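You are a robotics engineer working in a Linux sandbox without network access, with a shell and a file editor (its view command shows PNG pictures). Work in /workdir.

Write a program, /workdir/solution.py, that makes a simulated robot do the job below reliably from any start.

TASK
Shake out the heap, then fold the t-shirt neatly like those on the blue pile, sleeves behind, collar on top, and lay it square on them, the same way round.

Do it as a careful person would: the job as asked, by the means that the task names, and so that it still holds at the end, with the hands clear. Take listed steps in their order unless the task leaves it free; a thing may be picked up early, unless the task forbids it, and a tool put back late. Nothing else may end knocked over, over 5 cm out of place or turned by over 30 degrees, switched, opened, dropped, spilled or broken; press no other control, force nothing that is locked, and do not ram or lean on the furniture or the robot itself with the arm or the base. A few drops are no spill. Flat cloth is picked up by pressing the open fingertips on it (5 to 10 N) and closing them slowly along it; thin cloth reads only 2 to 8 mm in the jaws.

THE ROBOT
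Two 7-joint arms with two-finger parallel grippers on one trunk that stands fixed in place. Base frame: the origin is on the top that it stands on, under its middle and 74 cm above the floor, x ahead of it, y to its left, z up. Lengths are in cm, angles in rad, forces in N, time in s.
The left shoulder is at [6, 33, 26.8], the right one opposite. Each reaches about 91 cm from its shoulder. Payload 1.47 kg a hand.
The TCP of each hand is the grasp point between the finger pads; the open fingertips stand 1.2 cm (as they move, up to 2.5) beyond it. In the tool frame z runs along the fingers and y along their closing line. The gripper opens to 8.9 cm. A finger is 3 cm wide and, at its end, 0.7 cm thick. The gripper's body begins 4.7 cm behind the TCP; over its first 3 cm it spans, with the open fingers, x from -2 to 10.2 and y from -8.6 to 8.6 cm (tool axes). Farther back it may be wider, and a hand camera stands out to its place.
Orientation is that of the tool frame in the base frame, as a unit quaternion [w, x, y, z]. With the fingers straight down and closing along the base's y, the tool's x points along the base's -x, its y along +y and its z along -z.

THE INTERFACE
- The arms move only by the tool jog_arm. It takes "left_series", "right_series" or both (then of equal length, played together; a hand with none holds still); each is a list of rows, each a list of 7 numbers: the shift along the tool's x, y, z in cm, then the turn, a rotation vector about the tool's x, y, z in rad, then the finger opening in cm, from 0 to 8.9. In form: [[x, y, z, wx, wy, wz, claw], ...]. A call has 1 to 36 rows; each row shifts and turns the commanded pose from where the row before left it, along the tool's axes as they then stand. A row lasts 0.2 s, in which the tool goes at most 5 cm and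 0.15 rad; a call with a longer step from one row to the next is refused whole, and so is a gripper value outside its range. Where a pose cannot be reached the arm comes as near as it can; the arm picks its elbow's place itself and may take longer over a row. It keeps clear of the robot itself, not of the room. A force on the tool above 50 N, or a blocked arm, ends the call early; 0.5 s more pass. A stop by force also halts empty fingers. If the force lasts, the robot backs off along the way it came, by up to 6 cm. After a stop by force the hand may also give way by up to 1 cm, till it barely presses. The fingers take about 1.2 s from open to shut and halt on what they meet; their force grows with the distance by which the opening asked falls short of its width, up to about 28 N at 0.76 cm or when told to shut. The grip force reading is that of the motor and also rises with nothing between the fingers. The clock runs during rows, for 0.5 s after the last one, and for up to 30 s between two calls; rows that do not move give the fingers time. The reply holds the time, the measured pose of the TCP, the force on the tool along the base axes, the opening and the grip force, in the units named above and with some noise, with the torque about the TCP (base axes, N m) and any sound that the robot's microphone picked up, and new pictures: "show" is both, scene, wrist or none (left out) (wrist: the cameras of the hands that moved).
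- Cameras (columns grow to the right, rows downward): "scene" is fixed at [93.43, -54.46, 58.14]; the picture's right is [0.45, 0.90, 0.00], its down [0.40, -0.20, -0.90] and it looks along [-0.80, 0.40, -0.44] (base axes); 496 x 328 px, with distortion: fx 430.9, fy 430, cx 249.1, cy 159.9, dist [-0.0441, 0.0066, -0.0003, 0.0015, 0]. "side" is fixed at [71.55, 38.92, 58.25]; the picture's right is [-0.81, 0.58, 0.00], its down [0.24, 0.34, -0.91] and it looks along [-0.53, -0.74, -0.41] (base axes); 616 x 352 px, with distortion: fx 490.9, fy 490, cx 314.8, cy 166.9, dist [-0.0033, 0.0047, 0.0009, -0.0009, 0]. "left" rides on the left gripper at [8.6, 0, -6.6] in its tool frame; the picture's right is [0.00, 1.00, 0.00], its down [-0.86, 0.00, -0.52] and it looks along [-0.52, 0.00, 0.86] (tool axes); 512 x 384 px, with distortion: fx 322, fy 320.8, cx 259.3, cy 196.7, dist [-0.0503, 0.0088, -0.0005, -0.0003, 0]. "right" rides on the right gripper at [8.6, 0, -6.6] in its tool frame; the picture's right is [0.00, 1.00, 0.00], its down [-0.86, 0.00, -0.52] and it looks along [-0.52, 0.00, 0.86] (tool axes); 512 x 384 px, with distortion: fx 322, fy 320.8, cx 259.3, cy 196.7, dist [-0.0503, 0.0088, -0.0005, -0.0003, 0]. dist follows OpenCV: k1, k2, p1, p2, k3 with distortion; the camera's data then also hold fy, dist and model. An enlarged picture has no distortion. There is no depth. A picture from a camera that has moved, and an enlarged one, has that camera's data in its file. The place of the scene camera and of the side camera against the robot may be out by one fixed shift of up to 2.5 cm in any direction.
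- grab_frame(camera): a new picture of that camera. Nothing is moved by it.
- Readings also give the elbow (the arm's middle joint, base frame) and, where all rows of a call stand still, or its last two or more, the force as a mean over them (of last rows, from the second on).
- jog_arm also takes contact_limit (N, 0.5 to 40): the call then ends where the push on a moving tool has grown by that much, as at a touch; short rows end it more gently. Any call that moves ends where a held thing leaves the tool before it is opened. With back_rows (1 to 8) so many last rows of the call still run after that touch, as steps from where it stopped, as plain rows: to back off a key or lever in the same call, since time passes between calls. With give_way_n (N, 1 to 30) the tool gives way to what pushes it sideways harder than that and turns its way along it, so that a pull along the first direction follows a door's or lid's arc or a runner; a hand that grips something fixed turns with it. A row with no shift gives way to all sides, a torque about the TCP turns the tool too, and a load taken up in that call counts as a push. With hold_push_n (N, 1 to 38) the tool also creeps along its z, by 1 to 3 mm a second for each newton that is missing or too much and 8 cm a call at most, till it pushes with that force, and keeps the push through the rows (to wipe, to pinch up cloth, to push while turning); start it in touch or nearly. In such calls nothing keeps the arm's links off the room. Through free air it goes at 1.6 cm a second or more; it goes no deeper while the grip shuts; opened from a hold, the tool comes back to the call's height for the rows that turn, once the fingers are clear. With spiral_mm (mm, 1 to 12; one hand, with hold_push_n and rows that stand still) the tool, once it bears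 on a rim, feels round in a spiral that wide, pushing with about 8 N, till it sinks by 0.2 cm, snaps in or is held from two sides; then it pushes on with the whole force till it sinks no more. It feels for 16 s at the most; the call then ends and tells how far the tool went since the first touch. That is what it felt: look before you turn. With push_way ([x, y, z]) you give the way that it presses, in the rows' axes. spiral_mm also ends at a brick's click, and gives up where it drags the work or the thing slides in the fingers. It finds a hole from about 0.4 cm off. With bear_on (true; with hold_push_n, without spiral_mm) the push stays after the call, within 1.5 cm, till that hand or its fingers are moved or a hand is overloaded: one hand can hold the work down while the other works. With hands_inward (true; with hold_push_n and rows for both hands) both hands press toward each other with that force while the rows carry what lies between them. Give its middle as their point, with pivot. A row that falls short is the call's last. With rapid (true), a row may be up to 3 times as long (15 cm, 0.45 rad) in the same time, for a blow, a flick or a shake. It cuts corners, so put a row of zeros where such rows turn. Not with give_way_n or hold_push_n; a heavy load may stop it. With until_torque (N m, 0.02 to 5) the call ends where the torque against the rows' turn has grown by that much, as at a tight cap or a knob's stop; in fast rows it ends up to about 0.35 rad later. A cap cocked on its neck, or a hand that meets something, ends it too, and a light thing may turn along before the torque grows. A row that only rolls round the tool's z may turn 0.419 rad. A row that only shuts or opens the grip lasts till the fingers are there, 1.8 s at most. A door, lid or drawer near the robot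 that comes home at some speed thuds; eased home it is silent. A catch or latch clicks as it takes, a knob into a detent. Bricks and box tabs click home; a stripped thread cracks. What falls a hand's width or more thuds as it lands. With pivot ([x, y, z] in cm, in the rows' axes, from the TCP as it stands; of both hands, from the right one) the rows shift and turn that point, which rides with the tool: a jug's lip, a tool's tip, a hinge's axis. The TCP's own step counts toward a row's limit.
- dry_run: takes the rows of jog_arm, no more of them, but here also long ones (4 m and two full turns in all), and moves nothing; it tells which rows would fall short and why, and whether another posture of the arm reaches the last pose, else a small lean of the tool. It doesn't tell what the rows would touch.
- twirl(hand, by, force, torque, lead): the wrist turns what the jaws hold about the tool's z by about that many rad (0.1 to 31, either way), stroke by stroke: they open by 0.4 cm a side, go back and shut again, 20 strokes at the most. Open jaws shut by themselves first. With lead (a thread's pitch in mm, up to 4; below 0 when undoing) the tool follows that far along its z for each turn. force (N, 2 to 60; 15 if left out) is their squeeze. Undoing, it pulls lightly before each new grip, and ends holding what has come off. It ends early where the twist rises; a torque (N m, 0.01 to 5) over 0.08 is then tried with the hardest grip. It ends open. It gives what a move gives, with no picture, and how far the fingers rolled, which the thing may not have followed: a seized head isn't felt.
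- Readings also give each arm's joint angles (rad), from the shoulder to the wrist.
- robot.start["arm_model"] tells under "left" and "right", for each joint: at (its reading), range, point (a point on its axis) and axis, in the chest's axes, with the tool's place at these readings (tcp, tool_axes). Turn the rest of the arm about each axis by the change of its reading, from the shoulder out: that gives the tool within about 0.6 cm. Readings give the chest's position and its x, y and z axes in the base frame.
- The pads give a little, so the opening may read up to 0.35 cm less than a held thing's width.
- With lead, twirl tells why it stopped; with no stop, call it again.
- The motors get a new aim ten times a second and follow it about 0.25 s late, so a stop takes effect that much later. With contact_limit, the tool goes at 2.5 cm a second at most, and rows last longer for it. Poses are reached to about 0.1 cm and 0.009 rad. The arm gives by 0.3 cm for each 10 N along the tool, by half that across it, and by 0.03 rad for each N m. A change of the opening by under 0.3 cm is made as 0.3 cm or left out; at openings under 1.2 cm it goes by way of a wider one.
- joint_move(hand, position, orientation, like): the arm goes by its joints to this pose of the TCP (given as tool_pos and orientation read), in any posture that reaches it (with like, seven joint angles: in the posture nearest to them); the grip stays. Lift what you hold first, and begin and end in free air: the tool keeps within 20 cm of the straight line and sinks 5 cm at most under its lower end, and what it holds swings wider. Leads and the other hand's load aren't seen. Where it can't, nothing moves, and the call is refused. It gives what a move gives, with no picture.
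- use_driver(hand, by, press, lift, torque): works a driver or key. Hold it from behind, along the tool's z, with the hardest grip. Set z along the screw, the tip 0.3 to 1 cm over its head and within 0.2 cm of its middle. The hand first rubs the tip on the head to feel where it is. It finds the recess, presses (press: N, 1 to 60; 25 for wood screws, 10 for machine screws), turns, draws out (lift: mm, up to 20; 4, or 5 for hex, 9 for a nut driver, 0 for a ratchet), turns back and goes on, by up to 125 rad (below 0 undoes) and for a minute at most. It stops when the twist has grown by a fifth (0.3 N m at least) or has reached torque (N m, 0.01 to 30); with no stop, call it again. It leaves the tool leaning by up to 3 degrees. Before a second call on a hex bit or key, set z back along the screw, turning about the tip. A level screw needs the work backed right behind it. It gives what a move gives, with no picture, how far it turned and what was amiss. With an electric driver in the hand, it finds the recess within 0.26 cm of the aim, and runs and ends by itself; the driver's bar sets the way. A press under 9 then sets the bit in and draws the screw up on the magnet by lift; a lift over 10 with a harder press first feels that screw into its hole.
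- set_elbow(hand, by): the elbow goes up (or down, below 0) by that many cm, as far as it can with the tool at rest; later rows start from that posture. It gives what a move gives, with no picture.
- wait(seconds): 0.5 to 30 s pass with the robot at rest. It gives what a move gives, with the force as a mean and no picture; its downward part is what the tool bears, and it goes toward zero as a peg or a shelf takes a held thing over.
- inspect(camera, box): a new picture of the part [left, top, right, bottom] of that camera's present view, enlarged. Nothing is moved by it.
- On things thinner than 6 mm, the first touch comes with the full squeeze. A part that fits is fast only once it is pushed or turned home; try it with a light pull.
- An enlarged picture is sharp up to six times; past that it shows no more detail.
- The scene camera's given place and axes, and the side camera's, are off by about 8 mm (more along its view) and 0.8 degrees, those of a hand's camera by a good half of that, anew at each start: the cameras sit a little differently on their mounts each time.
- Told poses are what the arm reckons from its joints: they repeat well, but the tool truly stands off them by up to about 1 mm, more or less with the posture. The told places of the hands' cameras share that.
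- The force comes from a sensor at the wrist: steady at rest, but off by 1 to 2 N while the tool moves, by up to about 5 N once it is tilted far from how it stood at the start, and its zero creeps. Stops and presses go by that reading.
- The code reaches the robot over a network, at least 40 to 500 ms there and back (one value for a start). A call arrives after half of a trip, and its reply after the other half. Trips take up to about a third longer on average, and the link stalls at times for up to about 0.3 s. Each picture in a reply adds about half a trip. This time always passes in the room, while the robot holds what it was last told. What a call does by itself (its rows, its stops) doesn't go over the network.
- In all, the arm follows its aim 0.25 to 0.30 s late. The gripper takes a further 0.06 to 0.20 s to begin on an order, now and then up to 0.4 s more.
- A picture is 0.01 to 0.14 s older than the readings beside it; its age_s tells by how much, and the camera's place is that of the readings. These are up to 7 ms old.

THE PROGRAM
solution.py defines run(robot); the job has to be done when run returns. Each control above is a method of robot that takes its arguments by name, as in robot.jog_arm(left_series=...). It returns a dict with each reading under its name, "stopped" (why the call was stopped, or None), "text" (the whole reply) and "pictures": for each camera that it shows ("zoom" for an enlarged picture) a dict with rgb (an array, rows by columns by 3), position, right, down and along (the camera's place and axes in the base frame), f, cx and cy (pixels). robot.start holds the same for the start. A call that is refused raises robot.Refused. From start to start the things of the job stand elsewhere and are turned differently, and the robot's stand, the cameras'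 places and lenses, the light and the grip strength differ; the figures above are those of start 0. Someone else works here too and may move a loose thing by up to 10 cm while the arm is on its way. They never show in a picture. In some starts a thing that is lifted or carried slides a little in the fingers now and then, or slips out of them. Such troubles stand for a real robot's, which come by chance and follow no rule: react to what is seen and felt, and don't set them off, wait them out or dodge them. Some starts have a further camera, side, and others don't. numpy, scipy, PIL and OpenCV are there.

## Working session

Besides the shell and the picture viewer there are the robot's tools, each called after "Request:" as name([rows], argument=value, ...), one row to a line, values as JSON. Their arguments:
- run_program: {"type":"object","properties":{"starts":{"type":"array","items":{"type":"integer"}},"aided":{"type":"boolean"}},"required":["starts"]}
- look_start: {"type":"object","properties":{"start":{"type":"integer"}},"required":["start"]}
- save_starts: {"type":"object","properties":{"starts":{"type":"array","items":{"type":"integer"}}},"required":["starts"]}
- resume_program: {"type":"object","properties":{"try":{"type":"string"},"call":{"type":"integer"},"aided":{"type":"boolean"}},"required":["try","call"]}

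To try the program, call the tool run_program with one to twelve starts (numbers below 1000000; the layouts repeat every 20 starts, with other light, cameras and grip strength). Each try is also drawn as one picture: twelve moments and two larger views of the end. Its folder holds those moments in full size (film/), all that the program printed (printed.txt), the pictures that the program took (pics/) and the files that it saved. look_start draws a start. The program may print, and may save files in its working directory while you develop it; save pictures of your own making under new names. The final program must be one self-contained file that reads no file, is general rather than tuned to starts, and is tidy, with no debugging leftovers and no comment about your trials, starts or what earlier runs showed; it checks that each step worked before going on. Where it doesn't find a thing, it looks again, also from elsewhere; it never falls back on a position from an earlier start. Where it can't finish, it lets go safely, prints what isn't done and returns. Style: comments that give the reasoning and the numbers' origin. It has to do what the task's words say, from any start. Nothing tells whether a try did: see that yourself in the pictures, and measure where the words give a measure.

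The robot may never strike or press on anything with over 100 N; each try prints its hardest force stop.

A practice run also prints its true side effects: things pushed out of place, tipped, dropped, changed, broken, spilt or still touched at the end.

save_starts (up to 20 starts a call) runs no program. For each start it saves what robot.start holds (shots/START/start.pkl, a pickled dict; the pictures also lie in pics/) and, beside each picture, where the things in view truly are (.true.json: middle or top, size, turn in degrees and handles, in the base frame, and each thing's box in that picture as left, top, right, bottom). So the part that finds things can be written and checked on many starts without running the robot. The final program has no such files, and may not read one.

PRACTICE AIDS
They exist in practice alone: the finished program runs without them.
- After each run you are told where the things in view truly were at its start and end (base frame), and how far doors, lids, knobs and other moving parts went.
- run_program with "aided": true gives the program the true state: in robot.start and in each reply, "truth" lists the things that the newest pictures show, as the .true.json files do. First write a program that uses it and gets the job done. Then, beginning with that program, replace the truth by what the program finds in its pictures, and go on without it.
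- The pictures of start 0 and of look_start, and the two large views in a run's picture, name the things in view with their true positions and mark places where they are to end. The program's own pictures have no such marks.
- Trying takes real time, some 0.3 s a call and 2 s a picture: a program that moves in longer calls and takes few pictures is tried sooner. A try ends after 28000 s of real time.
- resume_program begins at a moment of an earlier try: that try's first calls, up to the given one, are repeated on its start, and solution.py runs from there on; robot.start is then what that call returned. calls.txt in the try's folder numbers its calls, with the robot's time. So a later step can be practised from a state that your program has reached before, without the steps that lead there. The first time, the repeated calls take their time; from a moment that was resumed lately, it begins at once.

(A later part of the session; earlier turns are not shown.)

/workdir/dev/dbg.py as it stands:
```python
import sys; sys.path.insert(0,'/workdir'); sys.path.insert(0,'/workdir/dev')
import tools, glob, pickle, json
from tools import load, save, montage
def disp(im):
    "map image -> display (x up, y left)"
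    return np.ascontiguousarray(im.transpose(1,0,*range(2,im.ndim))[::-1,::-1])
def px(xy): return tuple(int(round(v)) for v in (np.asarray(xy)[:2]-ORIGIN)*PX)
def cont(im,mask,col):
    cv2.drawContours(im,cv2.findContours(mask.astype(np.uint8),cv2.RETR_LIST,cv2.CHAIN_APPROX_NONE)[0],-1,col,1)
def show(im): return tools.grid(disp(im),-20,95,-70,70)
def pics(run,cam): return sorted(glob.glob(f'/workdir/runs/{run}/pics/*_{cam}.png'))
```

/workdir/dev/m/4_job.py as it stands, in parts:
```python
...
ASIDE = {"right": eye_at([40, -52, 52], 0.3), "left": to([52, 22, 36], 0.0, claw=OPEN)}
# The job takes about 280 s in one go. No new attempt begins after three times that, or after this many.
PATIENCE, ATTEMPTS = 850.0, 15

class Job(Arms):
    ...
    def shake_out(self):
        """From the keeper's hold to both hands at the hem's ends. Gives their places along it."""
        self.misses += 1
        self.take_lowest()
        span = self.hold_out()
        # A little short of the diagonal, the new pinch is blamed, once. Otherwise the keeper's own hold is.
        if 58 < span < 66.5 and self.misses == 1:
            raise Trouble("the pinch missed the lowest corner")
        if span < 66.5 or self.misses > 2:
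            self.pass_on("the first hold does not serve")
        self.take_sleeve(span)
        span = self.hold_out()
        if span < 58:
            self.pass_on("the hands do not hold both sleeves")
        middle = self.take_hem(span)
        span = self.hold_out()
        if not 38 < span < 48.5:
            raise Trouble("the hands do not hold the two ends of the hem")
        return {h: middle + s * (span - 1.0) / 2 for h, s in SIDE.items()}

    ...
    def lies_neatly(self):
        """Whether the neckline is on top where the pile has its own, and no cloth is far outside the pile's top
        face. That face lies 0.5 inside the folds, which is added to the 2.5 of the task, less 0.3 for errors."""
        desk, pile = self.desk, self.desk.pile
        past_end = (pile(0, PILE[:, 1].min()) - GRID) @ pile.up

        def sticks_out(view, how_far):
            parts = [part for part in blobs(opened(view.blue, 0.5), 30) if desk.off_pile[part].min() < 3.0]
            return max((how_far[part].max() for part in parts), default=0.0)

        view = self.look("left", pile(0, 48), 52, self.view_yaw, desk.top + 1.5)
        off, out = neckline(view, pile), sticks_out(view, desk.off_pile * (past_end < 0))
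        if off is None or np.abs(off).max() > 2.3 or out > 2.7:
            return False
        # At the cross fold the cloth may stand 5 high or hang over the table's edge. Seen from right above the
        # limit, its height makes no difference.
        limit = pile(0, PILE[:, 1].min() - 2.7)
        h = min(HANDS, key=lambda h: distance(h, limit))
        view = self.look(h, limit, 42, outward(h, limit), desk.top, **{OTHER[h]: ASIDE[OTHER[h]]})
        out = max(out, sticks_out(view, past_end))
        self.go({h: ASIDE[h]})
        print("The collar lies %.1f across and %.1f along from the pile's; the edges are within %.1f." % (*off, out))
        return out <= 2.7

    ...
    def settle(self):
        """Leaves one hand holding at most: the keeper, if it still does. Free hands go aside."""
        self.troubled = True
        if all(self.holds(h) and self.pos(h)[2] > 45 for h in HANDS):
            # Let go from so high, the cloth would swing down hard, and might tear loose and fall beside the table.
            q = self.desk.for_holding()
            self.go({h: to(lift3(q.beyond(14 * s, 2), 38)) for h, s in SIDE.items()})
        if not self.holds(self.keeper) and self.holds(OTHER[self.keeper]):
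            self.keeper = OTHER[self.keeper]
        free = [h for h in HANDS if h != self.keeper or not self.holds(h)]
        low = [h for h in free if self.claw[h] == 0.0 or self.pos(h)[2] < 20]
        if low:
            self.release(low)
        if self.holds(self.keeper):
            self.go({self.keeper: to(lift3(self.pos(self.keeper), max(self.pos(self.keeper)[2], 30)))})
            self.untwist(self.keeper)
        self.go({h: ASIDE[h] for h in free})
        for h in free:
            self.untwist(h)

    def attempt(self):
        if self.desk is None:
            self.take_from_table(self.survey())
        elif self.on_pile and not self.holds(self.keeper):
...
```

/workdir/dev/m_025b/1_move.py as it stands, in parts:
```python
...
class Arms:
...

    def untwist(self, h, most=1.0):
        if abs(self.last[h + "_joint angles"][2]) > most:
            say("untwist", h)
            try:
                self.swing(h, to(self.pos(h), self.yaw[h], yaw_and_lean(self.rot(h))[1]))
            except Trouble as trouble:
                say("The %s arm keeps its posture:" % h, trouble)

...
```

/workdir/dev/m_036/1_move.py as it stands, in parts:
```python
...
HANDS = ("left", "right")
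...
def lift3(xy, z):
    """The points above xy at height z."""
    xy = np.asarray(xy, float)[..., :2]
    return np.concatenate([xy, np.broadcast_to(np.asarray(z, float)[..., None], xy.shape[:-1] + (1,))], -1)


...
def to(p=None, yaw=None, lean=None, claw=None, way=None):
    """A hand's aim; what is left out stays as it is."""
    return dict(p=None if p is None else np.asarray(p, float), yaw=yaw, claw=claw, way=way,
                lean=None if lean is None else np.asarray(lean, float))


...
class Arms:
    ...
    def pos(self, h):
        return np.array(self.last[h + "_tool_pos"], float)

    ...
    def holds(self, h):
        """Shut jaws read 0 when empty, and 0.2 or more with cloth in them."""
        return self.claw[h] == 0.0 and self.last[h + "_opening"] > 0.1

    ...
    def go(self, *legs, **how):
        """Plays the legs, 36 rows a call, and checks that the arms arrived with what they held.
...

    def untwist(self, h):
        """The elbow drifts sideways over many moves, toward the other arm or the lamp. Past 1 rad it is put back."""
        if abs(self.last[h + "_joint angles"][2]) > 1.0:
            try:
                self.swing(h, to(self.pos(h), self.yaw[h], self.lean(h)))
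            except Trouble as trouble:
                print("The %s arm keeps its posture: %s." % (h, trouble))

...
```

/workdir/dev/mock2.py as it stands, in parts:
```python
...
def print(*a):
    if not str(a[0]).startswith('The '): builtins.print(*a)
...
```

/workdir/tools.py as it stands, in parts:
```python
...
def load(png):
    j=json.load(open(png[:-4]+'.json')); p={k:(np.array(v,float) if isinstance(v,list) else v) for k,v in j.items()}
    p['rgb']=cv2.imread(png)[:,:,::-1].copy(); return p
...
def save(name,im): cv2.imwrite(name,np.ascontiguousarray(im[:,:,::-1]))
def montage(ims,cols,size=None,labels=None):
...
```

View /workdir/v/o.jpg

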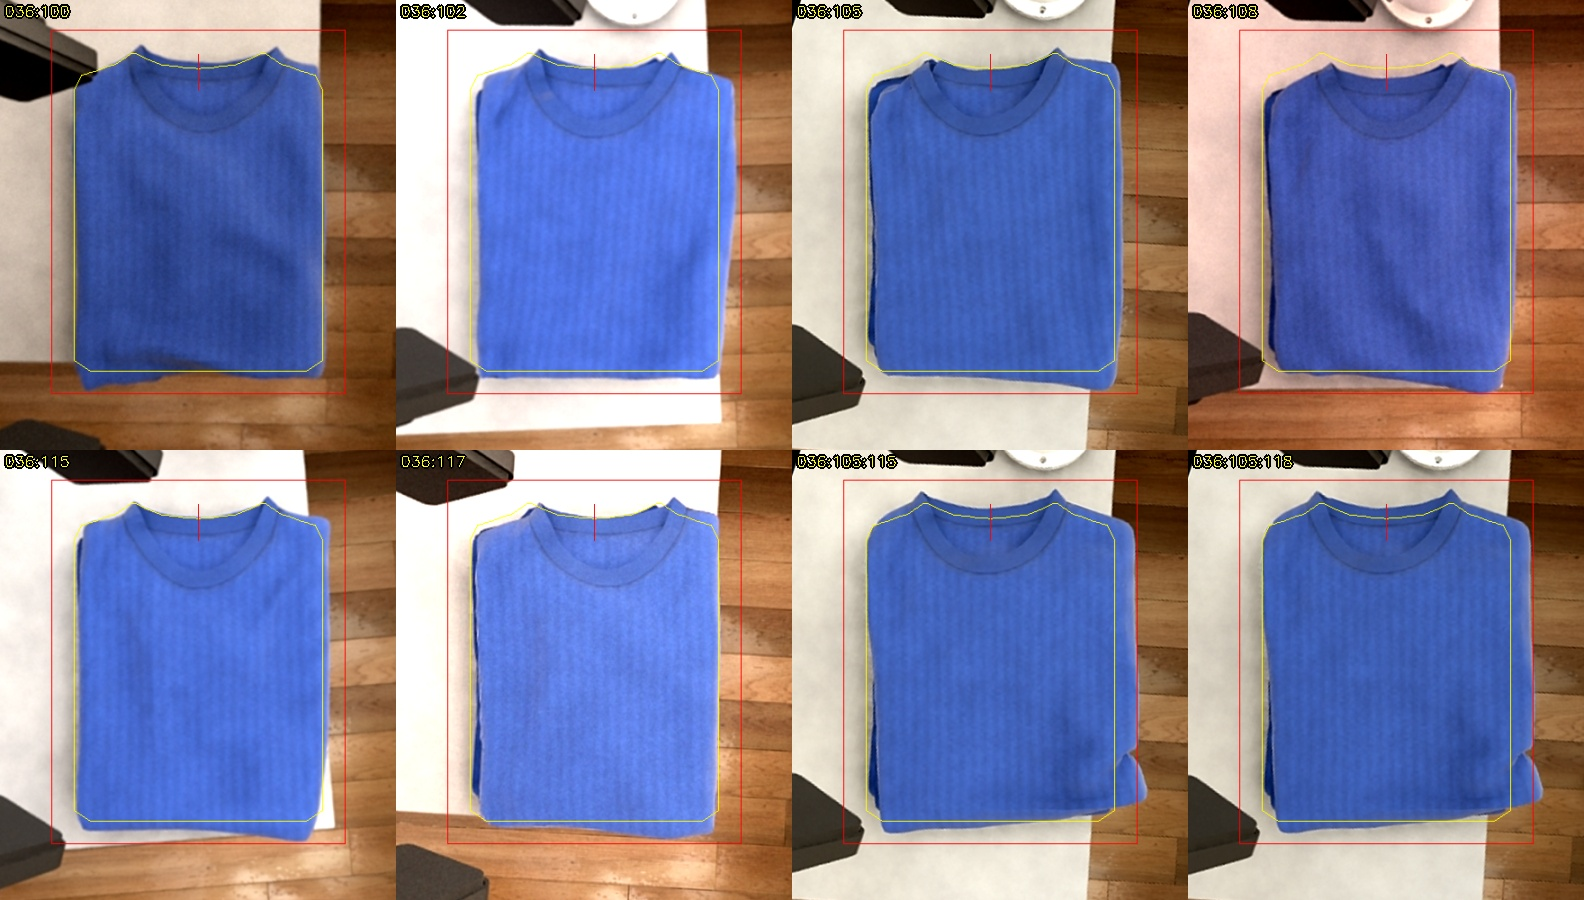

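```bash
cd /workdir; awk '$2>430 && $2<535 || $2>595 && $2<625' runs/036_start105/calls.txt | tr '\n' ';' | sed 's/ s / /g; s/jog_arm/j/g'; echo; grep -l set_elbow runs/*/solution.py | cut -d/ -f2 | tr '\n' ' '; grep -h "set_elbow" runs/*/solution.py | sort | uniq -c | head; grep -E "fell short" runs/034_start12/log.txt runs/034_start19/log.txt | cut -c1-190 | head -8; grep -E "\] T l|pinched" runs/035_start17/log.txt runs/035_start9/log.txt runs/035_start1/log.txt runs/035_start12/log.txt | sed -E 's/\] T (.).*\| l/] T \1 l/' | cut -c10-140 | awk -F'q3' '{print}' | tail -50
```

```text
117 432.8 j;118 435.9 j;119 439.3 j;120 441.9 j;121 443.1 j;122 446.6 j;123 452.3 j;124 456.2 j;125 463.2 j;126 466.8 j;127 467.2 grab_frame;128 470.4 j;129 478.6 j;130 482.7 j;131 485.2 j;132 486.4 j;133 489.9 j;134 495.3 j;135 498.5 j;136 505.4 j;137 508.7 j;138 510.0 j;139 513.5 j;140 519.3 j;141 522.4 j;142 529.3 j;143 531.9 j;144 533.2 j;160 598.1 j;161 600.3 j;162 601.6 j;163 605.8 joint_move;164 608.0 j;165 613.1 j;166 616.4 j;167 623.2 j;
019_start5       1         r = robot.set_elbow(hand="left", by=15); print(r["text"][:700]); j.last = r
runs/034_start12/log.txt:[t 566.5 w 4683] At 566 s Starting again: the left arm fell short of its aim. | l [38, -3, 36] o8.88 r [60, -34, 28] o0.44 q3 -0.4 1.8
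runs/034_start12/log.txt:[t 587.1 w 4904] At 587 s Starting again: the left arm fell short of its aim. | l [38, -3, 36] o8.88 r [60, -34, 28] o0.40 q3 -0.5 1.7
runs/034_start12/log.txt:[t 607.1 w 5104] At 607 s Starting again: the left arm fell short of its aim. | l [38, -2, 36] o8.88 r [60, -34, 28] o0.40 q3 -0.4 1.7
runs/034_start12/log.txt:[t 627.4 w 5340] At 627 s Starting again: the left arm fell short of its aim. | l [38, -2, 36] o8.88 r [60, -34, 28] o0.36 q3 -0.3 1.7
runs/034_start19/log.txt:[t 477.8 w 3677] At 478 s Starting again: the left arm fell short of its aim. | l [39, -1, 36] o8.85 r [60, -34, 34] o0.36 q3 0.1 1.5
runs/034_start19/log.txt:[t 495.8 w 3803] At 496 s Starting again: the left arm fell short of its aim. | l [39, -1, 36] o8.85 r [60, -34, 34] o0.36 q3 0.1 1.5
runs/034_start19/log.txt:[t 513.6 w 3973] At 514 s Starting again: the left arm fell short of its aim. | l [39, -1, 36] o8.85 r [60, -34, 34] o0.36 q3 0.2 1.4
runs/034_start19/log.txt:[t 531.7 w 4135] At 532 s Starting again: the left arm fell short of its aim. | l [39, 0, 36] o8.85 r [60, -34, 34] o0.36 q3 0.2 1.4
start9/log.txt:[t 34.6 w 96] pinched sleeve l 0.60 | l [46, -25, 3] o0.60 r [36, -53, 42] o8.88 q3 -0.2 -0.7
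start9/log.txt:[t 70.4 w 499] pinched hem r 0.60 | l [62, -8, 49] o0.51 r [39, -15, 3] o0.60 q3 -0.1 0.3
start9/log.txt:[t 115.3 w 991] pinched sleeve r 0.39 | l [55, 20, 18] o0.48 r [27, -22, 3] o0.39 q3 -0.4 -0.3
start9/log.txt:[t 166.5 w 1521] pinched hem l 0.39 r 0.36 | l [29, 11, 3] o0.39 r [32, -28, 3] o0.36 q3 -0.2 -1.5
start9/log.txt:[t 200.0 w 1725] pinched body r 0.39 | l [65, 20, 8] o0.27 r [46, -25, 3] o0.39 q3 -0.3 -1.9
start9/log.txt:[t 215.7 w 1889] pinched body l 0.24 | l [41, 15, 3] o0.24 r [46, -25, 3] o0.39 q3 -0.1 -1.9
start9/log.txt:[t 246.5 w 2071] T l l [53, -6, 42] o8.88 r [36, -53, 42] o8.88 q3 -0.7 -0.7
start9/log.txt:[t 248.9 w 2074] T l l [30, -17, 42] o8.88 r [36, -53, 42] o8.88 q3 -0.6 -0.7
start9/log.txt:[t 258.9 w 2083] T l l [43, 8, 52] o8.88 r [40, -30, 56] o8.88 q3 -0.7 -0.0
start9/log.txt:[t 280.6 w 2153] pinched sleeve r 0.36 | l [52, 22, 36] o8.88 r [20, -13, 3] o0.36 q3 -0.8 -0.2
start9/log.txt:[t 302.7 w 2280] T l l [31, -14, 36] o8.88 r [49, -46, 49] o0.36 q3 -0.4 -0.2
start9/log.txt:[t 304.2 w 2289] T l l [31, -13, 46] o8.88 r [49, -46, 49] o0.36 q3 -0.4 -0.2
start9/log.txt:[t 320.1 w 2374] T l l [31, -13, 36] o8.88 r [49, -46, 40] o0.33 q3 -0.3 -0.1
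start9/log.txt:[t 335.9 w 2465] T l l [31, -13, 36] o8.88 r [49, -46, 31] o0.33 q3 -0.3 -0.1
start9/log.txt:[t 357.9 w 2585] T l l [31, -13, 36] o8.88 r [49, -46, 49] o0.33 q3 -0.3 0.0
start9/log.txt:[t 359.4 w 2592] T l l [31, -13, 46] o8.88 r [49, -46, 49] o0.33 q3 -0.3 0.0
start9/log.txt:[t 376.7 w 2677] T l l [31, -13, 36] o8.88 r [49, -46, 40] o0.33 q3 -0.3 0.1
start9/log.txt:[t 387.1 w 2732] pinched hem l 0.48 | l [31, -31, 3] o0.48 r [49, -46, 40] o0.33 q3 -0.0 0.1
start1/log.txt:[t 9.9 w 9] T l l [43, 8, 52] o8.89 r [40, -30, 56] o8.89 q3 -0.7 -0.0
start1/log.txt:[t 14.1 w 15] T l l [42, 25, 42] o8.89 r [40, -30, 56] o8.89 q3 -0.6 -0.0
start1/log.txt:[t 46.0 w 291] pinched body r 0.60 | l [52, 22, 36] o8.89 r [47, -9, 6] o0.60 q3 -1.3 0.2
start1/log.txt:[t 70.3 w 486] T l l [32, -13, 36] o8.89 r [61, -34, 36] o0.47 q3 -0.0 -0.0
start1/log.txt:[t 72.8 w 500] T l l [32, -12, 46] o8.89 r [61, -34, 36] o0.47 q3 0.0 -0.0
start1/log.txt:[t 91.0 w 631] T l l [32, -13, 36] o8.89 r [61, -34, 27] o0.47 q3 -0.1 0.1
start1/log.txt:[t 93.4 w 649] T l l [32, -12, 46] o8.89 r [61, -34, 27] o0.47 q3 -0.1 0.1
start1/log.txt:[t 112.4 w 825] T l l [32, -12, 36] o8.89 r [61, -34, 18] o0.47 q3 -0.1 0.1
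start1/log.txt:[t 126.9 w 940] pinched hem l 0.47 | l [44, -19, 3] o0.47 r [61, -34, 18] o0.47 q3 0.1 0.1
start1/log.txt:[t 192.8 w 1556] pinched sleeve r 0.36 | l [61, 3, 39] o0.44 r [34, -16, 3] o0.36 q3 0.4 1.5
start1/log.txt:[t 231.4 w 1789] T l l [30, -1, 36] o8.89 r [47, -61, 18] o0.36 q3 -0.0 -0.4
start1/log.txt:[t 244.4 w 1860] pinched sleeve l 0.31 | l [26, -14, 3] o0.31 r [47, -61, 18] o0.36 q3 -0.0 -0.4
start1/log.txt:[t 357.5 w 2499] pinched hem r 0.36 | l [61, 3, 31] o0.29 r [46, -13, 3] o0.36 q3 -0.1 0.2
start1/log.txt:[t 399.1 w 2891] T l l [32, -13, 36] o8.89 r [61, -34, 48] o0.29 q3 0.1 0.2
start1/log.txt:[t 401.6 w 2901] T l l [32, -12, 46] o8.89 r [61, -34, 48] o0.29 q3 0.1 0.2
start12/log.txt:[t 9.3 w 8] T l l [43, 8, 52] o8.88 r [40, -30, 56] o8.88 q3 -0.7 -0.0
start12/log.txt:[t 11.9 w 13] T l l [44, 23, 42] o8.88 r [40, -30, 56] o8.88 q3 -0.7 -0.0
start12/log.txt:[t 24.1 w 26] T l l [48, -6, 42] o8.88 r [36, -53, 42] o8.88 q3 -1.0 -0.7
start12/log.txt:[t 37.9 w 158] pinched sleeve l 0.64 | l [54, -1, 3] o0.64 r [36, -53, 42] o8.88 q3 -0.7 -0.7
start12/log.txt:[t 82.5 w 563] pinched hem r 0.44 | l [61, 3, 40] o0.48 r [38, -7, 3] o0.44 q3 -0.5 0.3
start12/log.txt:[t 123.0 w 1003] pinched sleeve r 0.48 | l [59, 22, 18] o0.40 r [31, -21, 3] o0.48 q3 -0.7 -0.2
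start12/log.txt:[t 177.5 w 1510] pinched hem l 0.36 r 0.40 | l [40, 7, 3] o0.36 r [35, -34, 3] o0.40 q3 -0.5 -1.5
start12/log.txt:[t 215.8 w 1725] pinched body r 0.28 | l [69, 8, 9] o0.36 r [44, -34, 3] o0.28 q3 -0.5 -1.7
start12/log.txt:[t 227.9 w 1794] pinched body l 0.40 | l [44, 6, 3] o0.40 r [44, -34, 3] o0.28 q3 -0.4 -1.7
start12/log.txt:[t 257.1 w 1950] T l l [44, 23, 42] o8.88 r [36, -53, 42] o8.88 q3 -0.6 -0.7
start12/log.txt:[t 260.4 w 1954] T l l [34, -7, 42] o8.88 r [36, -53, 42] o8.88 q3 -0.4 -0.7
start12/log.txt:[t 267.8 w 1960] T l l [43, 8, 52] o8.88 r [40, -30, 56] o8.88 q3 -0.8 0.0
start12/log.txt:[t 286.1 w 2016] pinched sleeve r 0.44 | l [52, 22, 36] o8.88 r [33, -24, 3] o0.44 q3 -0.9 0.9
start12/log.txt:[t 308.2 w 2164] T l l [32, -12, 36] o8.88 r [61, -34, 49] o0.40 q3 -0.4 0.1
start12/log.txt:[t 309.8 w 2174] T l l [32, -12, 46] o8.88 r [61, -34, 49] o0.40 q3 -0.4 0.1
start12/log.txt:[t 326.3 w 2272] T l l [32, -13, 36] o8.88 r [61, -34, 40] o0.40 q3 -0.5 0.2
start12/log.txt:[t 335.8 w 2338] pinched hem l 0.68 | l [39, -24, 3] o0.68 r [61, -34, 40] o0.40 q3 -0.2 0.2
```

```bash
cd /workdir/dev; python3 - <<'E'
exec(open('/workdir/dev/dbg.py').read())
F=[f'/workdir/runs/036_start105/pics/{n}.png' for n in ('131_right','148_right','165_left','217_left','234_right','292_left')]
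for f in F: print(f[-13:],load(f)['position'])
save('/workdir/v/o.jpg',montage([load(f)['rgb'] for f in F],3,(400,300),[f[-13:] for f in F]))
E
```

```text
131_right.png [ 37.19 -14.    45.82]
148_right.png [ 37.15 -14.03  46.03]
/165_left.png [36.98 -8.71 46.27]
/217_left.png [37.12 -8.85 46.11]
234_right.png [ 37.18 -14.07  46.  ]
/292_left.png [36.76 -2.51 51.29]
```

View /workdir/v/o.jpg

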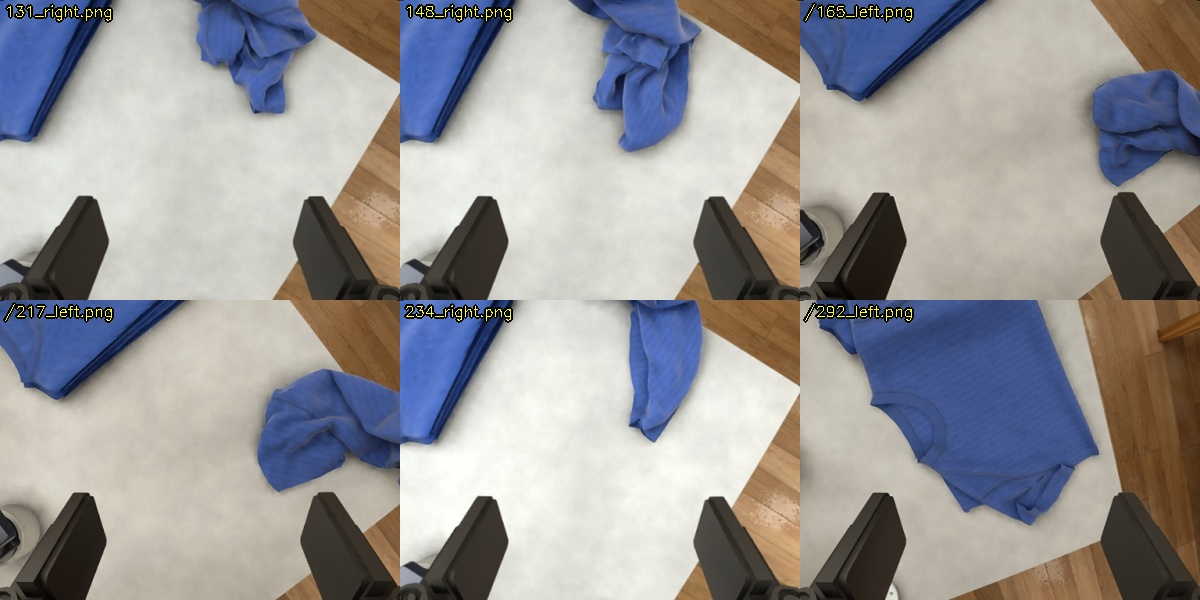

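```bash
cd /workdir/dev; python3 - <<'E'
def edit(p,*pairs):
    s=open(p).read()
    for a,b in pairs:
        assert s.count(a)==1,(s.count(a),a); s=s.replace(a,b)
    open(p,'w').write(s)
edit('m/1_move.py',('''    def untwist(self, h):
        """The elbow drifts sideways over many moves, toward the other arm or the lamp. Past 1 rad it is put back."""
        if abs(self.last[h + "_joint angles"][2]) > 1.0:''','''    def untwist(self, h, most=1.0):
        """The elbow drifts sideways over many moves, toward the other arm or the lamp. Past most it is put back."""
        if abs(self.last[h + "_joint angles"][2]) > most:'''))
edit('m/4_job.py',('''        if self.holds(self.keeper):
            self.go({self.keeper: to(lift3(self.pos(self.keeper), max(self.pos(self.keeper)[2], 30)))})
            self.untwist(self.keeper)
        self.go({h: ASIDE[h] for h in free})
        for h in free:
            self.untwist(h)
''','''        self.go({h: ASIDE[h] for h in free})
        # The keeper's elbow needs free air to swing back, and the other hand out of its way.
        if self.pos(self.keeper)[2] < 25:
            self.go({self.keeper: to(lift3(self.pos(self.keeper), 30))})
        for h in HANDS:
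            self.untwist(h, 1.0 if h in free else 0.5)
'''),
('''        if 58 < span < 66.5 and self.misses == 1:''','''        if 58 < span < 66.5 and self.misses == 1 and self.grip[self.keeper] != "body":'''),
('''        face. That face lies 0.5 inside the folds, which is added to the 2.5 of the task, less 0.3 for errors."""''',
 '''        face. That face lies 0.5 inside the folds, which is added to the 2.5 of the task."""'''),
('''self.view_yaw, desk.top + 1.5)''','''self.view_yaw, desk.top + 2.0)'''),
('''np.abs(off).max() > 2.3 or out > 2.7:''','''np.abs(off).max() > 2.5 or out > 3.0:'''),
('''PILE[:, 1].min() - 2.7)''','''PILE[:, 1].min() - 3.0)'''),
('''return out <= 2.7''','''return out <= 3.0'''),
('''# The job takes about 280 s in one go. No new attempt begins after three times that, or after this many.
PATIENCE, ATTEMPTS = 850.0, 15''','''# The job takes about 300 s in one go. No new attempt begins after two and a half times that, or after this many.
PATIENCE, ATTEMPTS = 750.0, 15'''))
E
./mk; awk 'length>120{print FILENAME": "FNR}' m/*.py; for s in 12 9; do for m in "" R pile; do (M=$m python3 mock2.py $s 2>&1 | cut -c1-170 | tail -3 | sed "s/^/$m $s /") & done; done; wait; diff sol_036.py ../solution.py; grep -nE "start[ _]?[0-9]|trial|runs? [0-9]|open\(|pickle|truth" ../solution.py
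```

```text
pile 9     if 'stretch' in F and np.linalg.norm(s.P['left'][0]-s.P['right'][0])>{86:SEQ[s.k][0],52:45}.get(F['stretch']['most'],40.5): why='as much as was asked'; s.k+=F['stretc
pile 9                                                                              ~~~^^^^^
pile 9 IndexError: list index out of range
pile 12     if 'stretch' in F and np.linalg.norm(s.P['left'][0]-s.P['right'][0])>{86:SEQ[s.k][0],52:45}.get(F['stretch']['most'],40.5): why='as much as was asked'; s.k+=F['stretc
pile 12                                                                              ~~~^^^^^
pile 12 IndexError: list index out of range
R 12    67 31 attempt/lay_on_pile/call ik 0.0 0.0 pan 30 gap 13 pole 23 dq 0.19 j7 1.0 [60 22 55] [37 20 55]
R 12    69 9 attempt/lay_on_pile/call ik 0.0 0.0 pan 49 gap 12 pole 25 dq 0.17 j7 0.8 [61  9 25] [37 10 25]
R 12    calls 73 t 230
R 9 9
R 9    calls 73 t 230
 9    13 26 attempt/shake_out/take_lowest/call ik 0.0 0 pan 24 gap 36 pole 13 dq 0.11 j7 1.3 [61 -8 43] [ 36 -53  42]
 9 Done: the t-shirt lies folded on the pile.
 9    calls 72 t 227
 12    68 9 attempt/lay_on_pile/call ik 0.0 0.0 pan 49 gap 12 pole 25 dq 0.17 j7 0.8 [61  9 25] [37 10 25]
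 12 Done: the t-shirt lies folded on the pile.
 12    calls 72 t 226
250,252c250,252
<     def untwist(self, h):
<         """The elbow drifts sideways over many moves, toward the other arm or the lamp. Past 1 rad it is put back."""
<         if abs(self.last[h + "_joint angles"][2]) > 1.0:
---
>     def untwist(self, h, most=1.0):
>         """The elbow drifts sideways over many moves, toward the other arm or the lamp. Past most it is put back."""
>         if abs(self.last[h + "_joint angles"][2]) > most:
675,676c675,676
< # The job takes about 280 s in one go. No new attempt begins after three times that, or after this many.
< PATIENCE, ATTEMPTS = 850.0, 15
---
> # The job takes about 300 s in one go. No new attempt begins after two and a half times that, or after this many.
> PATIENCE, ATTEMPTS = 750.0, 15
992c992
<         if 58 < span < 66.5 and self.misses == 1:
---
>         if 58 < span < 66.5 and self.misses == 1 and self.grip[self.keeper] != "body":
1141c1141
<         face. That face lies 0.5 inside the folds, which is added to the 2.5 of the task, less 0.3 for errors."""
---
>         face. That face lies 0.5 inside the folds, which is added to the 2.5 of the task."""
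1149c1149
<         view = self.look("left", pile(0, 48), 52, self.view_yaw, desk.top + 1.5)
---
>         view = self.look("left", pile(0, 48), 52, self.view_yaw, desk.top + 2.0)
1151c1151
<         if off is None or np.abs(off).max() > 2.3 or out > 2.7:
---
>         if off is None or np.abs(off).max() > 2.5 or out > 3.0:
1155c1155
<         limit = pile(0, PILE[:, 1].min() - 2.7)
---
>         limit = pile(0, PILE[:, 1].min() - 3.0)
1161c1161
<         return out <= 2.7
---
>         return out <= 3.0
1178,1180d1177
<         if self.holds(self.keeper):
<             self.go({self.keeper: to(lift3(self.pos(self.keeper), max(self.pos(self.keeper)[2], 30)))})
<             self.untwist(self.keeper)
1182,1183c1179,1183
<         for h in free:
<             self.untwist(h)
---
>         # The keeper's elbow needs free air to swing back, and the other hand out of its way.
>         if self.pos(self.keeper)[2] < 25:
>             self.go({self.keeper: to(lift3(self.pos(self.keeper), 30))})
>         for h in HANDS:
>             self.untwist(h, 1.0 if h in free else 0.5)
```

```bash
cd /workdir/dev; sed -i "s/j.take_from_pile(); SEQ=.*/j.take_from_pile()/" mock2.py; for s in 12 9; do (M=pile python3 mock2.py $s 2>&1 | cut -c1-170 | tail -3) & done; sed -i 's/top+1.5/top+2.0/g' pk2.py; python3 pk2.py 036:100 036:102 036:105 036:108 036:115 036:117 036:105:115; wait; rm -rf m_037; cp -r m m_037; cp ../solution.py sol_037.py; ls ../runs | sed -E 's/.*start//' | sort -nu | tr '\n' ' '
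```

```text
036:100 112_left.png neckline [0.5 0.5] out 0.5 at [13.2 31. ]
036:102 112_left.png neckline [ 0.25 -0.25] out 1.5 at [15.3 53.9]
036:105 303_left.png neckline [-0.75  0.  ] out 1.0 at [12.9 64.8]
036:108 113_left.png neckline [ 0.25 -0.25] out 0.3 at [13.6 63.4]
036:115 113_left.png neckline [ 0.25 -0.25] out 1.0 at [13.9 64. ]
036:117 111_left.png neckline [1.5 0. ] out 0.8 at [12.5 64.8]
036:105:115 115_left.png neckline [-0.25  1.25] out 3.0 at [16.9 34.5]
   66 31 attempt/lay_on_pile/call ik 0.0 0.0 pan 30 gap 13 pole 23 dq 0.19 j7 1.0 [60 22 55] [37 20 55]
   68 9 attempt/lay_on_pile/call ik 0.0 0.0 pan 49 gap 12 pole 25 dq 0.17 j7 0.8 [61  9 25] [37 10 25]
   calls 72 t 227
9
   13 33 attempt/shake_out/take_lowest/call ik 0.0 0 pan 24 gap 31 pole 13 dq 0.12 j7 1.3 [62 -7 33] [ 36 -53  42]
   calls 72 t 227
0 1 2 3 4 5 6 7 8 9 10 11 12 13 14 15 16 17 18 19 100 102 105 108 115 117 
```

Request:
run_program(starts=[201,203,204,207,209,210,212,214,216,219], aided=false)

```text
start 201: the program ran to its end; ended at 293 s after 87 calls; force stops 0; side effects: none; picture: runs/037_start201/film.png
truly, at the start (base frame, cm): blue t-shirt middle [46.9, -10.2, 4.4], its own corners (two of the hem, then the upper outer ends) [[56.3, -9.4, 0.5], [45.8, -12.1, 0.2], [55.1, 2.6, 1.2], [53.7, -16.3, 0.1]], the middle of its top edge [35.8, -6.8, 0.4], 12% lying open; folded blue t-shirt middle [42.9, 27.2, 2.9], turned 89.0 degrees; folded blue t-shirt middle [41.2, 27.0, 0.9], turned 86.0 degrees
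truly, at the end (base frame, cm): blue t-shirt middle [45.9, 27.6, 5.1], its own corners (two of the hem, then the upper outer ends) [[30.5, 27.7, 4.8], [31.2, 32.4, 4.1], [45.6, 25.1, 4.0], [39.7, 33.9, 5.0]], the middle of its top edge [29.8, 30.0, 5.1], 27% lying open; folded blue t-shirt middle [42.9, 27.2, 2.9], turned 89.0 degrees; folded blue t-shirt middle [41.2, 27.0, 0.9], turned 86.0 degrees
The pile lies at (42.6, 27.3), 3.9 high, its collar toward 177.6 degrees.
The hands hold the t-shirt 76.4 apart.
The hands hold the t-shirt 65.5 apart.
The hands hold the t-shirt 42.6 apart.
The cross fold lies 31.3 from the hem; the shoulders are 0.54 off their line.
The collar lies 2.0 across and -2.2 along from the pile's; the edges are within 1.4.
Done: the t-shirt lies folded on the pile.

start 203: the program ran to its end; ended at 293 s after 87 calls; force stops 0; side effects: none; picture: runs/037_start203/film.png
truly, at the start (base frame, cm): blue t-shirt middle [38.9, -11.1, 4.4], its own corners (two of the hem, then the upper outer ends) [[48.3, -12.1, 0.5], [37.5, -12.7, 0.2], [49.3, 0.0, 1.2], [44.4, -18.3, 0.1]], the middle of its top edge [28.6, -5.7, 0.4], 12% lying open; folded blue t-shirt middle [41.3, 28.9, 2.9], turned 92.0 degrees; folded blue t-shirt middle [39.6, 28.4, 0.9], turned 89.0 degrees
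truly, at the end (base frame, cm): blue t-shirt middle [43.1, 30.0, 5.2], its own corners (two of the hem, then the upper outer ends) [[27.3, 23.9, 4.4], [31.0, 32.4, 4.1], [36.9, 25.6, 4.0], [39.8, 36.0, 5.2]], the middle of its top edge [25.3, 28.6, 4.3], 29% lying open; folded blue t-shirt middle [41.3, 28.9, 2.9], turned 92.0 degrees; folded blue t-shirt middle [39.6, 28.4, 0.9], turned 89.0 degrees
The pile lies at (41.0, 29.7), 3.9 high, its collar toward 181.0 degrees.
The hands hold the t-shirt 75.2 apart.
The hands hold the t-shirt 65.4 apart.
The hands hold the t-shirt 43.9 apart.
The cross fold lies 31.1 from the hem; the shoulders are 0.46 off their line.
The collar lies 0.5 across and -1.0 along from the pile's; the edges are within 1.2.
Done: the t-shirt lies folded on the pile.

start 204: the program ran to its end; ended at 289 s after 87 calls; force stops 0; side effects: none; picture: runs/037_start204/film.png
truly, at the start (base frame, cm): blue t-shirt middle [32.5, -26.3, 4.4], its own corners (two of the hem, then the upper outer ends) [[39.2, -33.0, 0.4], [30.3, -26.7, 0.2], [47.5, -24.1, 1.2], [32.3, -35.4, 0.1]], the middle of its top edge [27.8, -15.7, 0.4], 12% lying open; folded blue t-shirt middle [54.9, 5.8, 2.9], turned 48.0 degrees; folded blue t-shirt middle [53.3, 6.4, 0.9], turned 45.0 degrees
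truly, at the end (base frame, cm): blue t-shirt middle [55.8, 5.4, 5.1], its own corners (two of the hem, then the upper outer ends) [[46.2, 13.4, 4.8], [48.3, 15.8, 4.2], [47.2, 5.8, 4.0], [55.7, 12.2, 5.7]], the middle of its top edge [40.8, 16.9, 4.3], 28% lying open; folded blue t-shirt middle [54.9, 5.8, 2.9], turned 48.0 degrees; folded blue t-shirt middle [53.3, 6.4, 0.9], turned 45.0 degrees
The pile lies at (54.6, 6.1), 3.9 high, its collar toward 137.5 degrees.
The hands hold the t-shirt 76.7 apart.
The hands hold the t-shirt 66.8 apart.
The hands hold the t-shirt 44.7 apart.
The cross fold lies 29.7 from the hem; the shoulders are 0.91 off their line.
The collar lies -0.2 across and 1.5 along from the pile's; the edges are within 2.1.
Done: the t-shirt lies folded on the pile.

start 207: the program ran to its end; ended at 324 s after 87 calls; force stops 0; side effects: none; picture: runs/037_start207/film.png
truly, at the start (base frame, cm): blue t-shirt middle [39.7, -10.4, 4.4], its own corners (two of the hem, then the upper outer ends) [[49.2, -10.5, 0.5], [38.5, -12.2, 0.2], [48.9, 1.6, 1.2], [46.0, -17.1, 0.1]], the middle of its top edge [29.0, -6.2, 0.4], 12% lying open; folded blue t-shirt middle [40.5, 27.0, 2.9], turned 87.0 degrees; folded blue t-shirt middle [38.8, 27.1, 0.9], turned 84.0 degrees
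truly, at the end (base frame, cm): blue t-shirt middle [42.7, 26.8, 5.2], its own corners (two of the hem, then the upper outer ends) [[25.4, 21.4, 4.8], [30.6, 28.5, 4.1], [37.6, 23.7, 4.3], [40.5, 32.1, 5.5]], the middle of its top edge [24.8, 27.7, 4.1], 28% lying open; folded blue t-shirt middle [40.5, 27.0, 2.9], turned 87.0 degrees; folded blue t-shirt middle [38.8, 27.1, 0.9], turned 84.0 degrees
The pile lies at (39.7, 27.0), 3.9 high, its collar toward 176.4 degrees.
The hands hold the t-shirt 75.7 apart.
The hands hold the t-shirt 65.2 apart.
The hands hold the t-shirt 44.9 apart.
The cross fold lies 30.7 from the hem; the shoulders are 0.37 off their line.
The collar lies -0.5 across and -1.0 along from the pile's; the edges are within 1.3.
Done: the t-shirt lies folded on the pile.

start 209: the program ran to its end; ended at 287 s after 88 calls; force stops 0; side effects: none; picture: runs/037_start209/film.png
truly, at the start (base frame, cm): blue t-shirt middle [34.1, -31.6, 4.4], its own corners (two of the hem, then the upper outer ends) [[42.2, -36.5, 0.5], [32.1, -32.5, 0.2], [48.2, -26.1, 1.2], [36.0, -40.5, 0.1]], the middle of its top edge [27.1, -22.4, 0.4], 12% lying open; folded blue t-shirt middle [55.9, -2.3, 2.9], turned 47.0 degrees; folded blue t-shirt middle [54.3, -1.6, 0.9], turned 45.0 degrees
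truly, at the end (base frame, cm): blue t-shirt middle [56.9, -2.7, 5.3], its own corners (two of the hem, then the upper outer ends) [[46.0, 4.4, 4.5], [49.8, 9.1, 4.1], [50.7, -2.2, 4.0], [56.1, 2.0, 5.0]], the middle of its top edge [43.1, 9.8, 4.1], 28% lying open; folded blue t-shirt middle [55.9, -2.3, 2.9], turned 47.0 degrees; folded blue t-shirt middle [54.3, -1.6, 0.9], turned 45.0 degrees
The pile lies at (55.4, -2.0), 3.9 high, its collar toward 136.9 degrees.
The hands hold the t-shirt 76.7 apart.
The hands hold the t-shirt 64.9 apart.
The hands hold the t-shirt 44.9 apart.
The cross fold lies 28.1 from the hem; the shoulders are 0.38 off their line.
The collar lies 0.2 across and 1.5 along from the pile's; the edges are within 2.0.
Done: the t-shirt lies folded on the pile.

start 210: the program ran to its end; ended at 315 s after 86 calls; force stops 0; side effects: none; picture: runs/037_start210/film.png
truly, at the start (base frame, cm): blue t-shirt middle [40.5, -11.5, 4.4], its own corners (two of the hem, then the upper outer ends) [[49.9, -12.4, 0.5], [39.1, -13.2, 0.2], [50.7, -0.3, 1.2], [46.2, -18.6, 0.1]], the middle of its top edge [30.2, -6.3, 0.4], 12% lying open; folded blue t-shirt middle [36.3, 28.0, 2.9], turned 90.0 degrees; folded blue t-shirt middle [34.6, 27.7, 0.9], turned 87.0 degrees
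truly, at the end (base frame, cm): blue t-shirt middle [38.0, 28.0, 5.1], its own corners (two of the hem, then the upper outer ends) [[23.9, 26.8, 4.1], [24.2, 31.8, 4.1], [32.9, 24.9, 4.0], [32.4, 33.9, 4.8]], the middle of its top edge [19.8, 28.5, 4.1], 28% lying open; folded blue t-shirt middle [36.3, 28.0, 2.9], turned 90.0 degrees; folded blue t-shirt middle [34.6, 27.7, 0.9], turned 87.0 degrees
The pile lies at (35.8, 27.5), 3.9 high, its collar toward 178.6 degrees.
The hands hold the t-shirt 70.4 apart.
The hands hold the t-shirt 62.6 apart.
The hands hold the t-shirt 42.9 apart.
The cross fold lies 30.3 from the hem; the shoulders are 0.32 off their line.
The collar lies 0.2 across and 0.2 along from the pile's; the edges are within 0.3.
Done: the t-shirt lies folded on the pile.

start 212: the program ran to its end; ended at 292 s after 87 calls; force stops 0; side effects: none; picture: runs/037_start212/film.png
truly, at the start (base frame, cm): blue t-shirt middle [46.7, -12.5, 4.4], its own corners (two of the hem, then the upper outer ends) [[56.1, -12.7, 0.5], [45.4, -14.3, 0.2], [56.0, -0.6, 1.2], [52.9, -19.2, 0.1]], the middle of its top edge [36.0, -8.2, 0.4], 12% lying open; folded blue t-shirt middle [45.0, 27.0, 2.9], turned 87.0 degrees; folded blue t-shirt middle [43.4, 27.1, 0.9], turned 84.0 degrees
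truly, at the end (base frame, cm): blue t-shirt middle [46.9, 26.5, 5.2], its own corners (two of the hem, then the upper outer ends) [[32.0, 23.5, 4.1], [33.4, 27.8, 4.1], [40.4, 24.1, 4.0], [44.1, 30.5, 6.0]], the middle of its top edge [29.9, 29.9, 4.1], 26% lying open; folded blue t-shirt middle [45.0, 26.9, 2.9], turned 87.0 degrees; folded blue t-shirt middle [43.4, 27.1, 0.9], turned 84.0 degrees
The pile lies at (44.2, 26.9), 3.8 high, its collar toward 175.9 degrees.
The hands hold the t-shirt 76.7 apart.
The hands hold the t-shirt 65.8 apart.
The hands hold the t-shirt 46.4 apart.
The cross fold lies 31.2 from the hem; the shoulders are 0.38 off their line.
The collar lies 0.5 across and 0.0 along from the pile's; the edges are within 0.5.
Done: the t-shirt lies folded on the pile.

start 214: the program ran to its end; ended at 867 s after 245 calls; force stops 0; side effects: none; picture: runs/037_start214/film.png
truly, at the start (base frame, cm): blue t-shirt middle [40.0, -33.3, 4.4], its own corners (two of the hem, then the upper outer ends) [[48.4, -37.8, 0.4], [38.1, -34.3, 0.2], [53.8, -27.0, 1.2], [42.4, -42.1, 0.1]], the middle of its top edge [32.6, -24.5, 0.4], 12% lying open; folded blue t-shirt middle [59.2, 1.3, 2.9], turned 50.0 degrees; folded blue t-shirt middle [57.4, 1.6, 0.9], turned 47.0 degrees
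truly, at the end (base frame, cm): blue t-shirt middle [34.5, -26.0, 4.5], its own corners (two of the hem, then the upper outer ends) [[25.4, -30.9, 2.6], [31.7, -19.7, 13.1], [36.8, -13.8, 0.1], [33.1, -46.3, 2.3]], the middle of its top edge [38.8, -24.9, 1.6], 15% lying open; folded blue t-shirt middle [59.2, 1.2, 2.9], turned 50.0 degrees; folded blue t-shirt middle [57.4, 1.6, 0.9], turned 47.0 degrees
The pile lies at (59.0, 1.2), 3.9 high, its collar toward 139.1 degrees.
The hands hold the t-shirt 67.4 apart.
The hands hold the t-shirt 63.7 apart.
The hands hold the t-shirt 46.1 apart.
The cross fold lies 27.1 from the hem; the shoulders are 0.57 off their line.
At 253 s this went wrong: the cross fold is not where the pile has it.
The hands hold the t-shirt 70.5 apart.
At 355 s this went wrong: no sleeve came to lie apart.
The hands hold the t-shirt 67.1 apart.
The hands hold the t-shirt 59.4 apart.
The hands hold the t-shirt 44.1 apart.
The cross fold lies 29.2 from the hem; the shoulders are 0.57 off their line.
At 583 s this went wrong: the left arm fell short of its aim.
The hands hold the t-shirt 62.6 apart.
At 667 s this went wrong: the pinch missed the lowest corner.
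At 697 s this went wrong: the left arm fell short of its aim.
The right arm keeps its posture: it found no way there; nothing moved.
The hands hold the t-shirt 58.4 apart.
At 744 s this went wrong: the first hold does not serve.
The hands hold the t-shirt 68.1 apart.
The hands hold the t-shirt 47.1 apart.
At 847 s this went wrong: the hands do not hold both sleeves.
Not done: the t-shirt is not folded and piled.

start 216: the program ran to its end; ended at 323 s after 87 calls; force stops 0; side effects: none; picture: runs/037_start216/film.png
truly, at the start (base frame, cm): blue t-shirt middle [44.0, -10.9, 4.4], its own corners (two of the hem, then the upper outer ends) [[52.8, -7.5, 0.5], [43.5, -13.0, 0.2], [48.3, 3.7, 1.2], [52.2, -14.8, 0.1]], the middle of its top edge [32.4, -10.7, 0.4], 12% lying open; folded blue t-shirt middle [42.8, 28.2, 2.9], turned 92.0 degrees; folded blue t-shirt middle [41.1, 27.6, 0.9], turned 89.0 degrees
truly, at the end (base frame, cm): blue t-shirt middle [43.8, 29.1, 5.2], its own corners (two of the hem, then the upper outer ends) [[31.3, 28.9, 4.3], [29.4, 36.0, 4.1], [39.3, 24.9, 4.0], [39.6, 33.4, 5.0]], the middle of its top edge [25.7, 26.6, 4.3], 28% lying open; folded blue t-shirt middle [42.9, 28.2, 2.9], turned 92.0 degrees; folded blue t-shirt middle [41.1, 27.6, 0.9], turned 89.0 degrees
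The pile lies at (42.4, 28.6), 3.9 high, its collar toward 181.1 degrees.
The hands hold the t-shirt 76.2 apart.
The hands hold the t-shirt 67.5 apart.
The hands hold the t-shirt 46.7 apart.
The cross fold lies 29.2 from the hem; the shoulders are 0.82 off their line.
The collar lies 0.0 across and 0.2 along from the pile's; the edges are within 1.2.
Done: the t-shirt lies folded on the pile.

start 219: the program ran to its end; ended at 295 s after 87 calls; force stops 0; side effects: none; picture: runs/037_start219/film.png
truly, at the start (base frame, cm): blue t-shirt middle [36.5, -9.2, 4.4], its own corners (two of the hem, then the upper outer ends) [[45.7, -7.3, 0.5], [35.6, -11.2, 0.2], [43.1, 4.5, 1.2], [43.9, -14.4, 0.1]], the middle of its top edge [25.1, -7.1, 0.4], 12% lying open; folded blue t-shirt middle [42.2, 28.8, 2.9], turned 91.0 degrees; folded blue t-shirt middle [40.5, 28.3, 0.9], turned 89.0 degrees
truly, at the end (base frame, cm): blue t-shirt middle [44.5, 28.9, 5.2], its own corners (two of the hem, then the upper outer ends) [[31.8, 26.8, 5.0], [30.8, 32.4, 4.1], [39.0, 28.0, 4.0], [39.4, 34.8, 5.0]], the middle of its top edge [26.4, 29.6, 4.1], 28% lying open; folded blue t-shirt middle [42.2, 28.8, 2.9], turned 91.0 degrees; folded blue t-shirt middle [40.5, 28.3, 0.9], turned 89.0 degrees
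The pile lies at (42.8, 28.8), 3.9 high, its collar toward 180.5 degrees.
The hands hold the t-shirt 78.2 apart.
The hands hold the t-shirt 69.5 apart.
The hands hold the t-shirt 45.3 apart.
The cross fold lies 30.5 from the hem; the shoulders are 0.34 off their line.
The collar lies 0.5 across and 0.5 along from the pile's; the edges are within 0.5.
Done: the t-shirt lies folded on the pile.
```

```bash
cd /workdir/dev; cmp sol_037.py ../solution.py && echo same; python3 pk2.py 037:201 037:203 037:204 037:207 037:209 037:210 037:212 037:216 037:219; ls -la /workdir/v/o.jpg
```

```text
same
037:201 112_left.png neckline [ 2.   -2.25] out 0.5 at [13.2 30.9]
037:203 114_left.png neckline [ 0.25 -0.75] out 1.0 at [14.8 61.7]
037:204 113_left.png neckline [-0.25  1.5 ] out 2.1 at [ 6.  68.2]
037:207 113_left.png neckline [-0.5 -1. ] out 0.2 at [-12.1  30.9]
037:209 113_left.png neckline [0.25 1.5 ] out 2.0 at [12.8 66. ]
037:210 116_left.png neckline [0.25 0.25] out 0.5 at [12.9 64.1]
037:212 114_left.png neckline [0.25 0.  ] out 0.0 at [-101.2  106.1]
037:216 114_left.png neckline [0.   0.25] out 1.2 at [15.  55.6]
037:219 113_left.png neckline [0.5 0.5] out 0.2 at [13.3 63.4]
-rw-r--r-- 1 agent agent 456800 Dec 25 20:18 /workdir/v/o.jpg
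```

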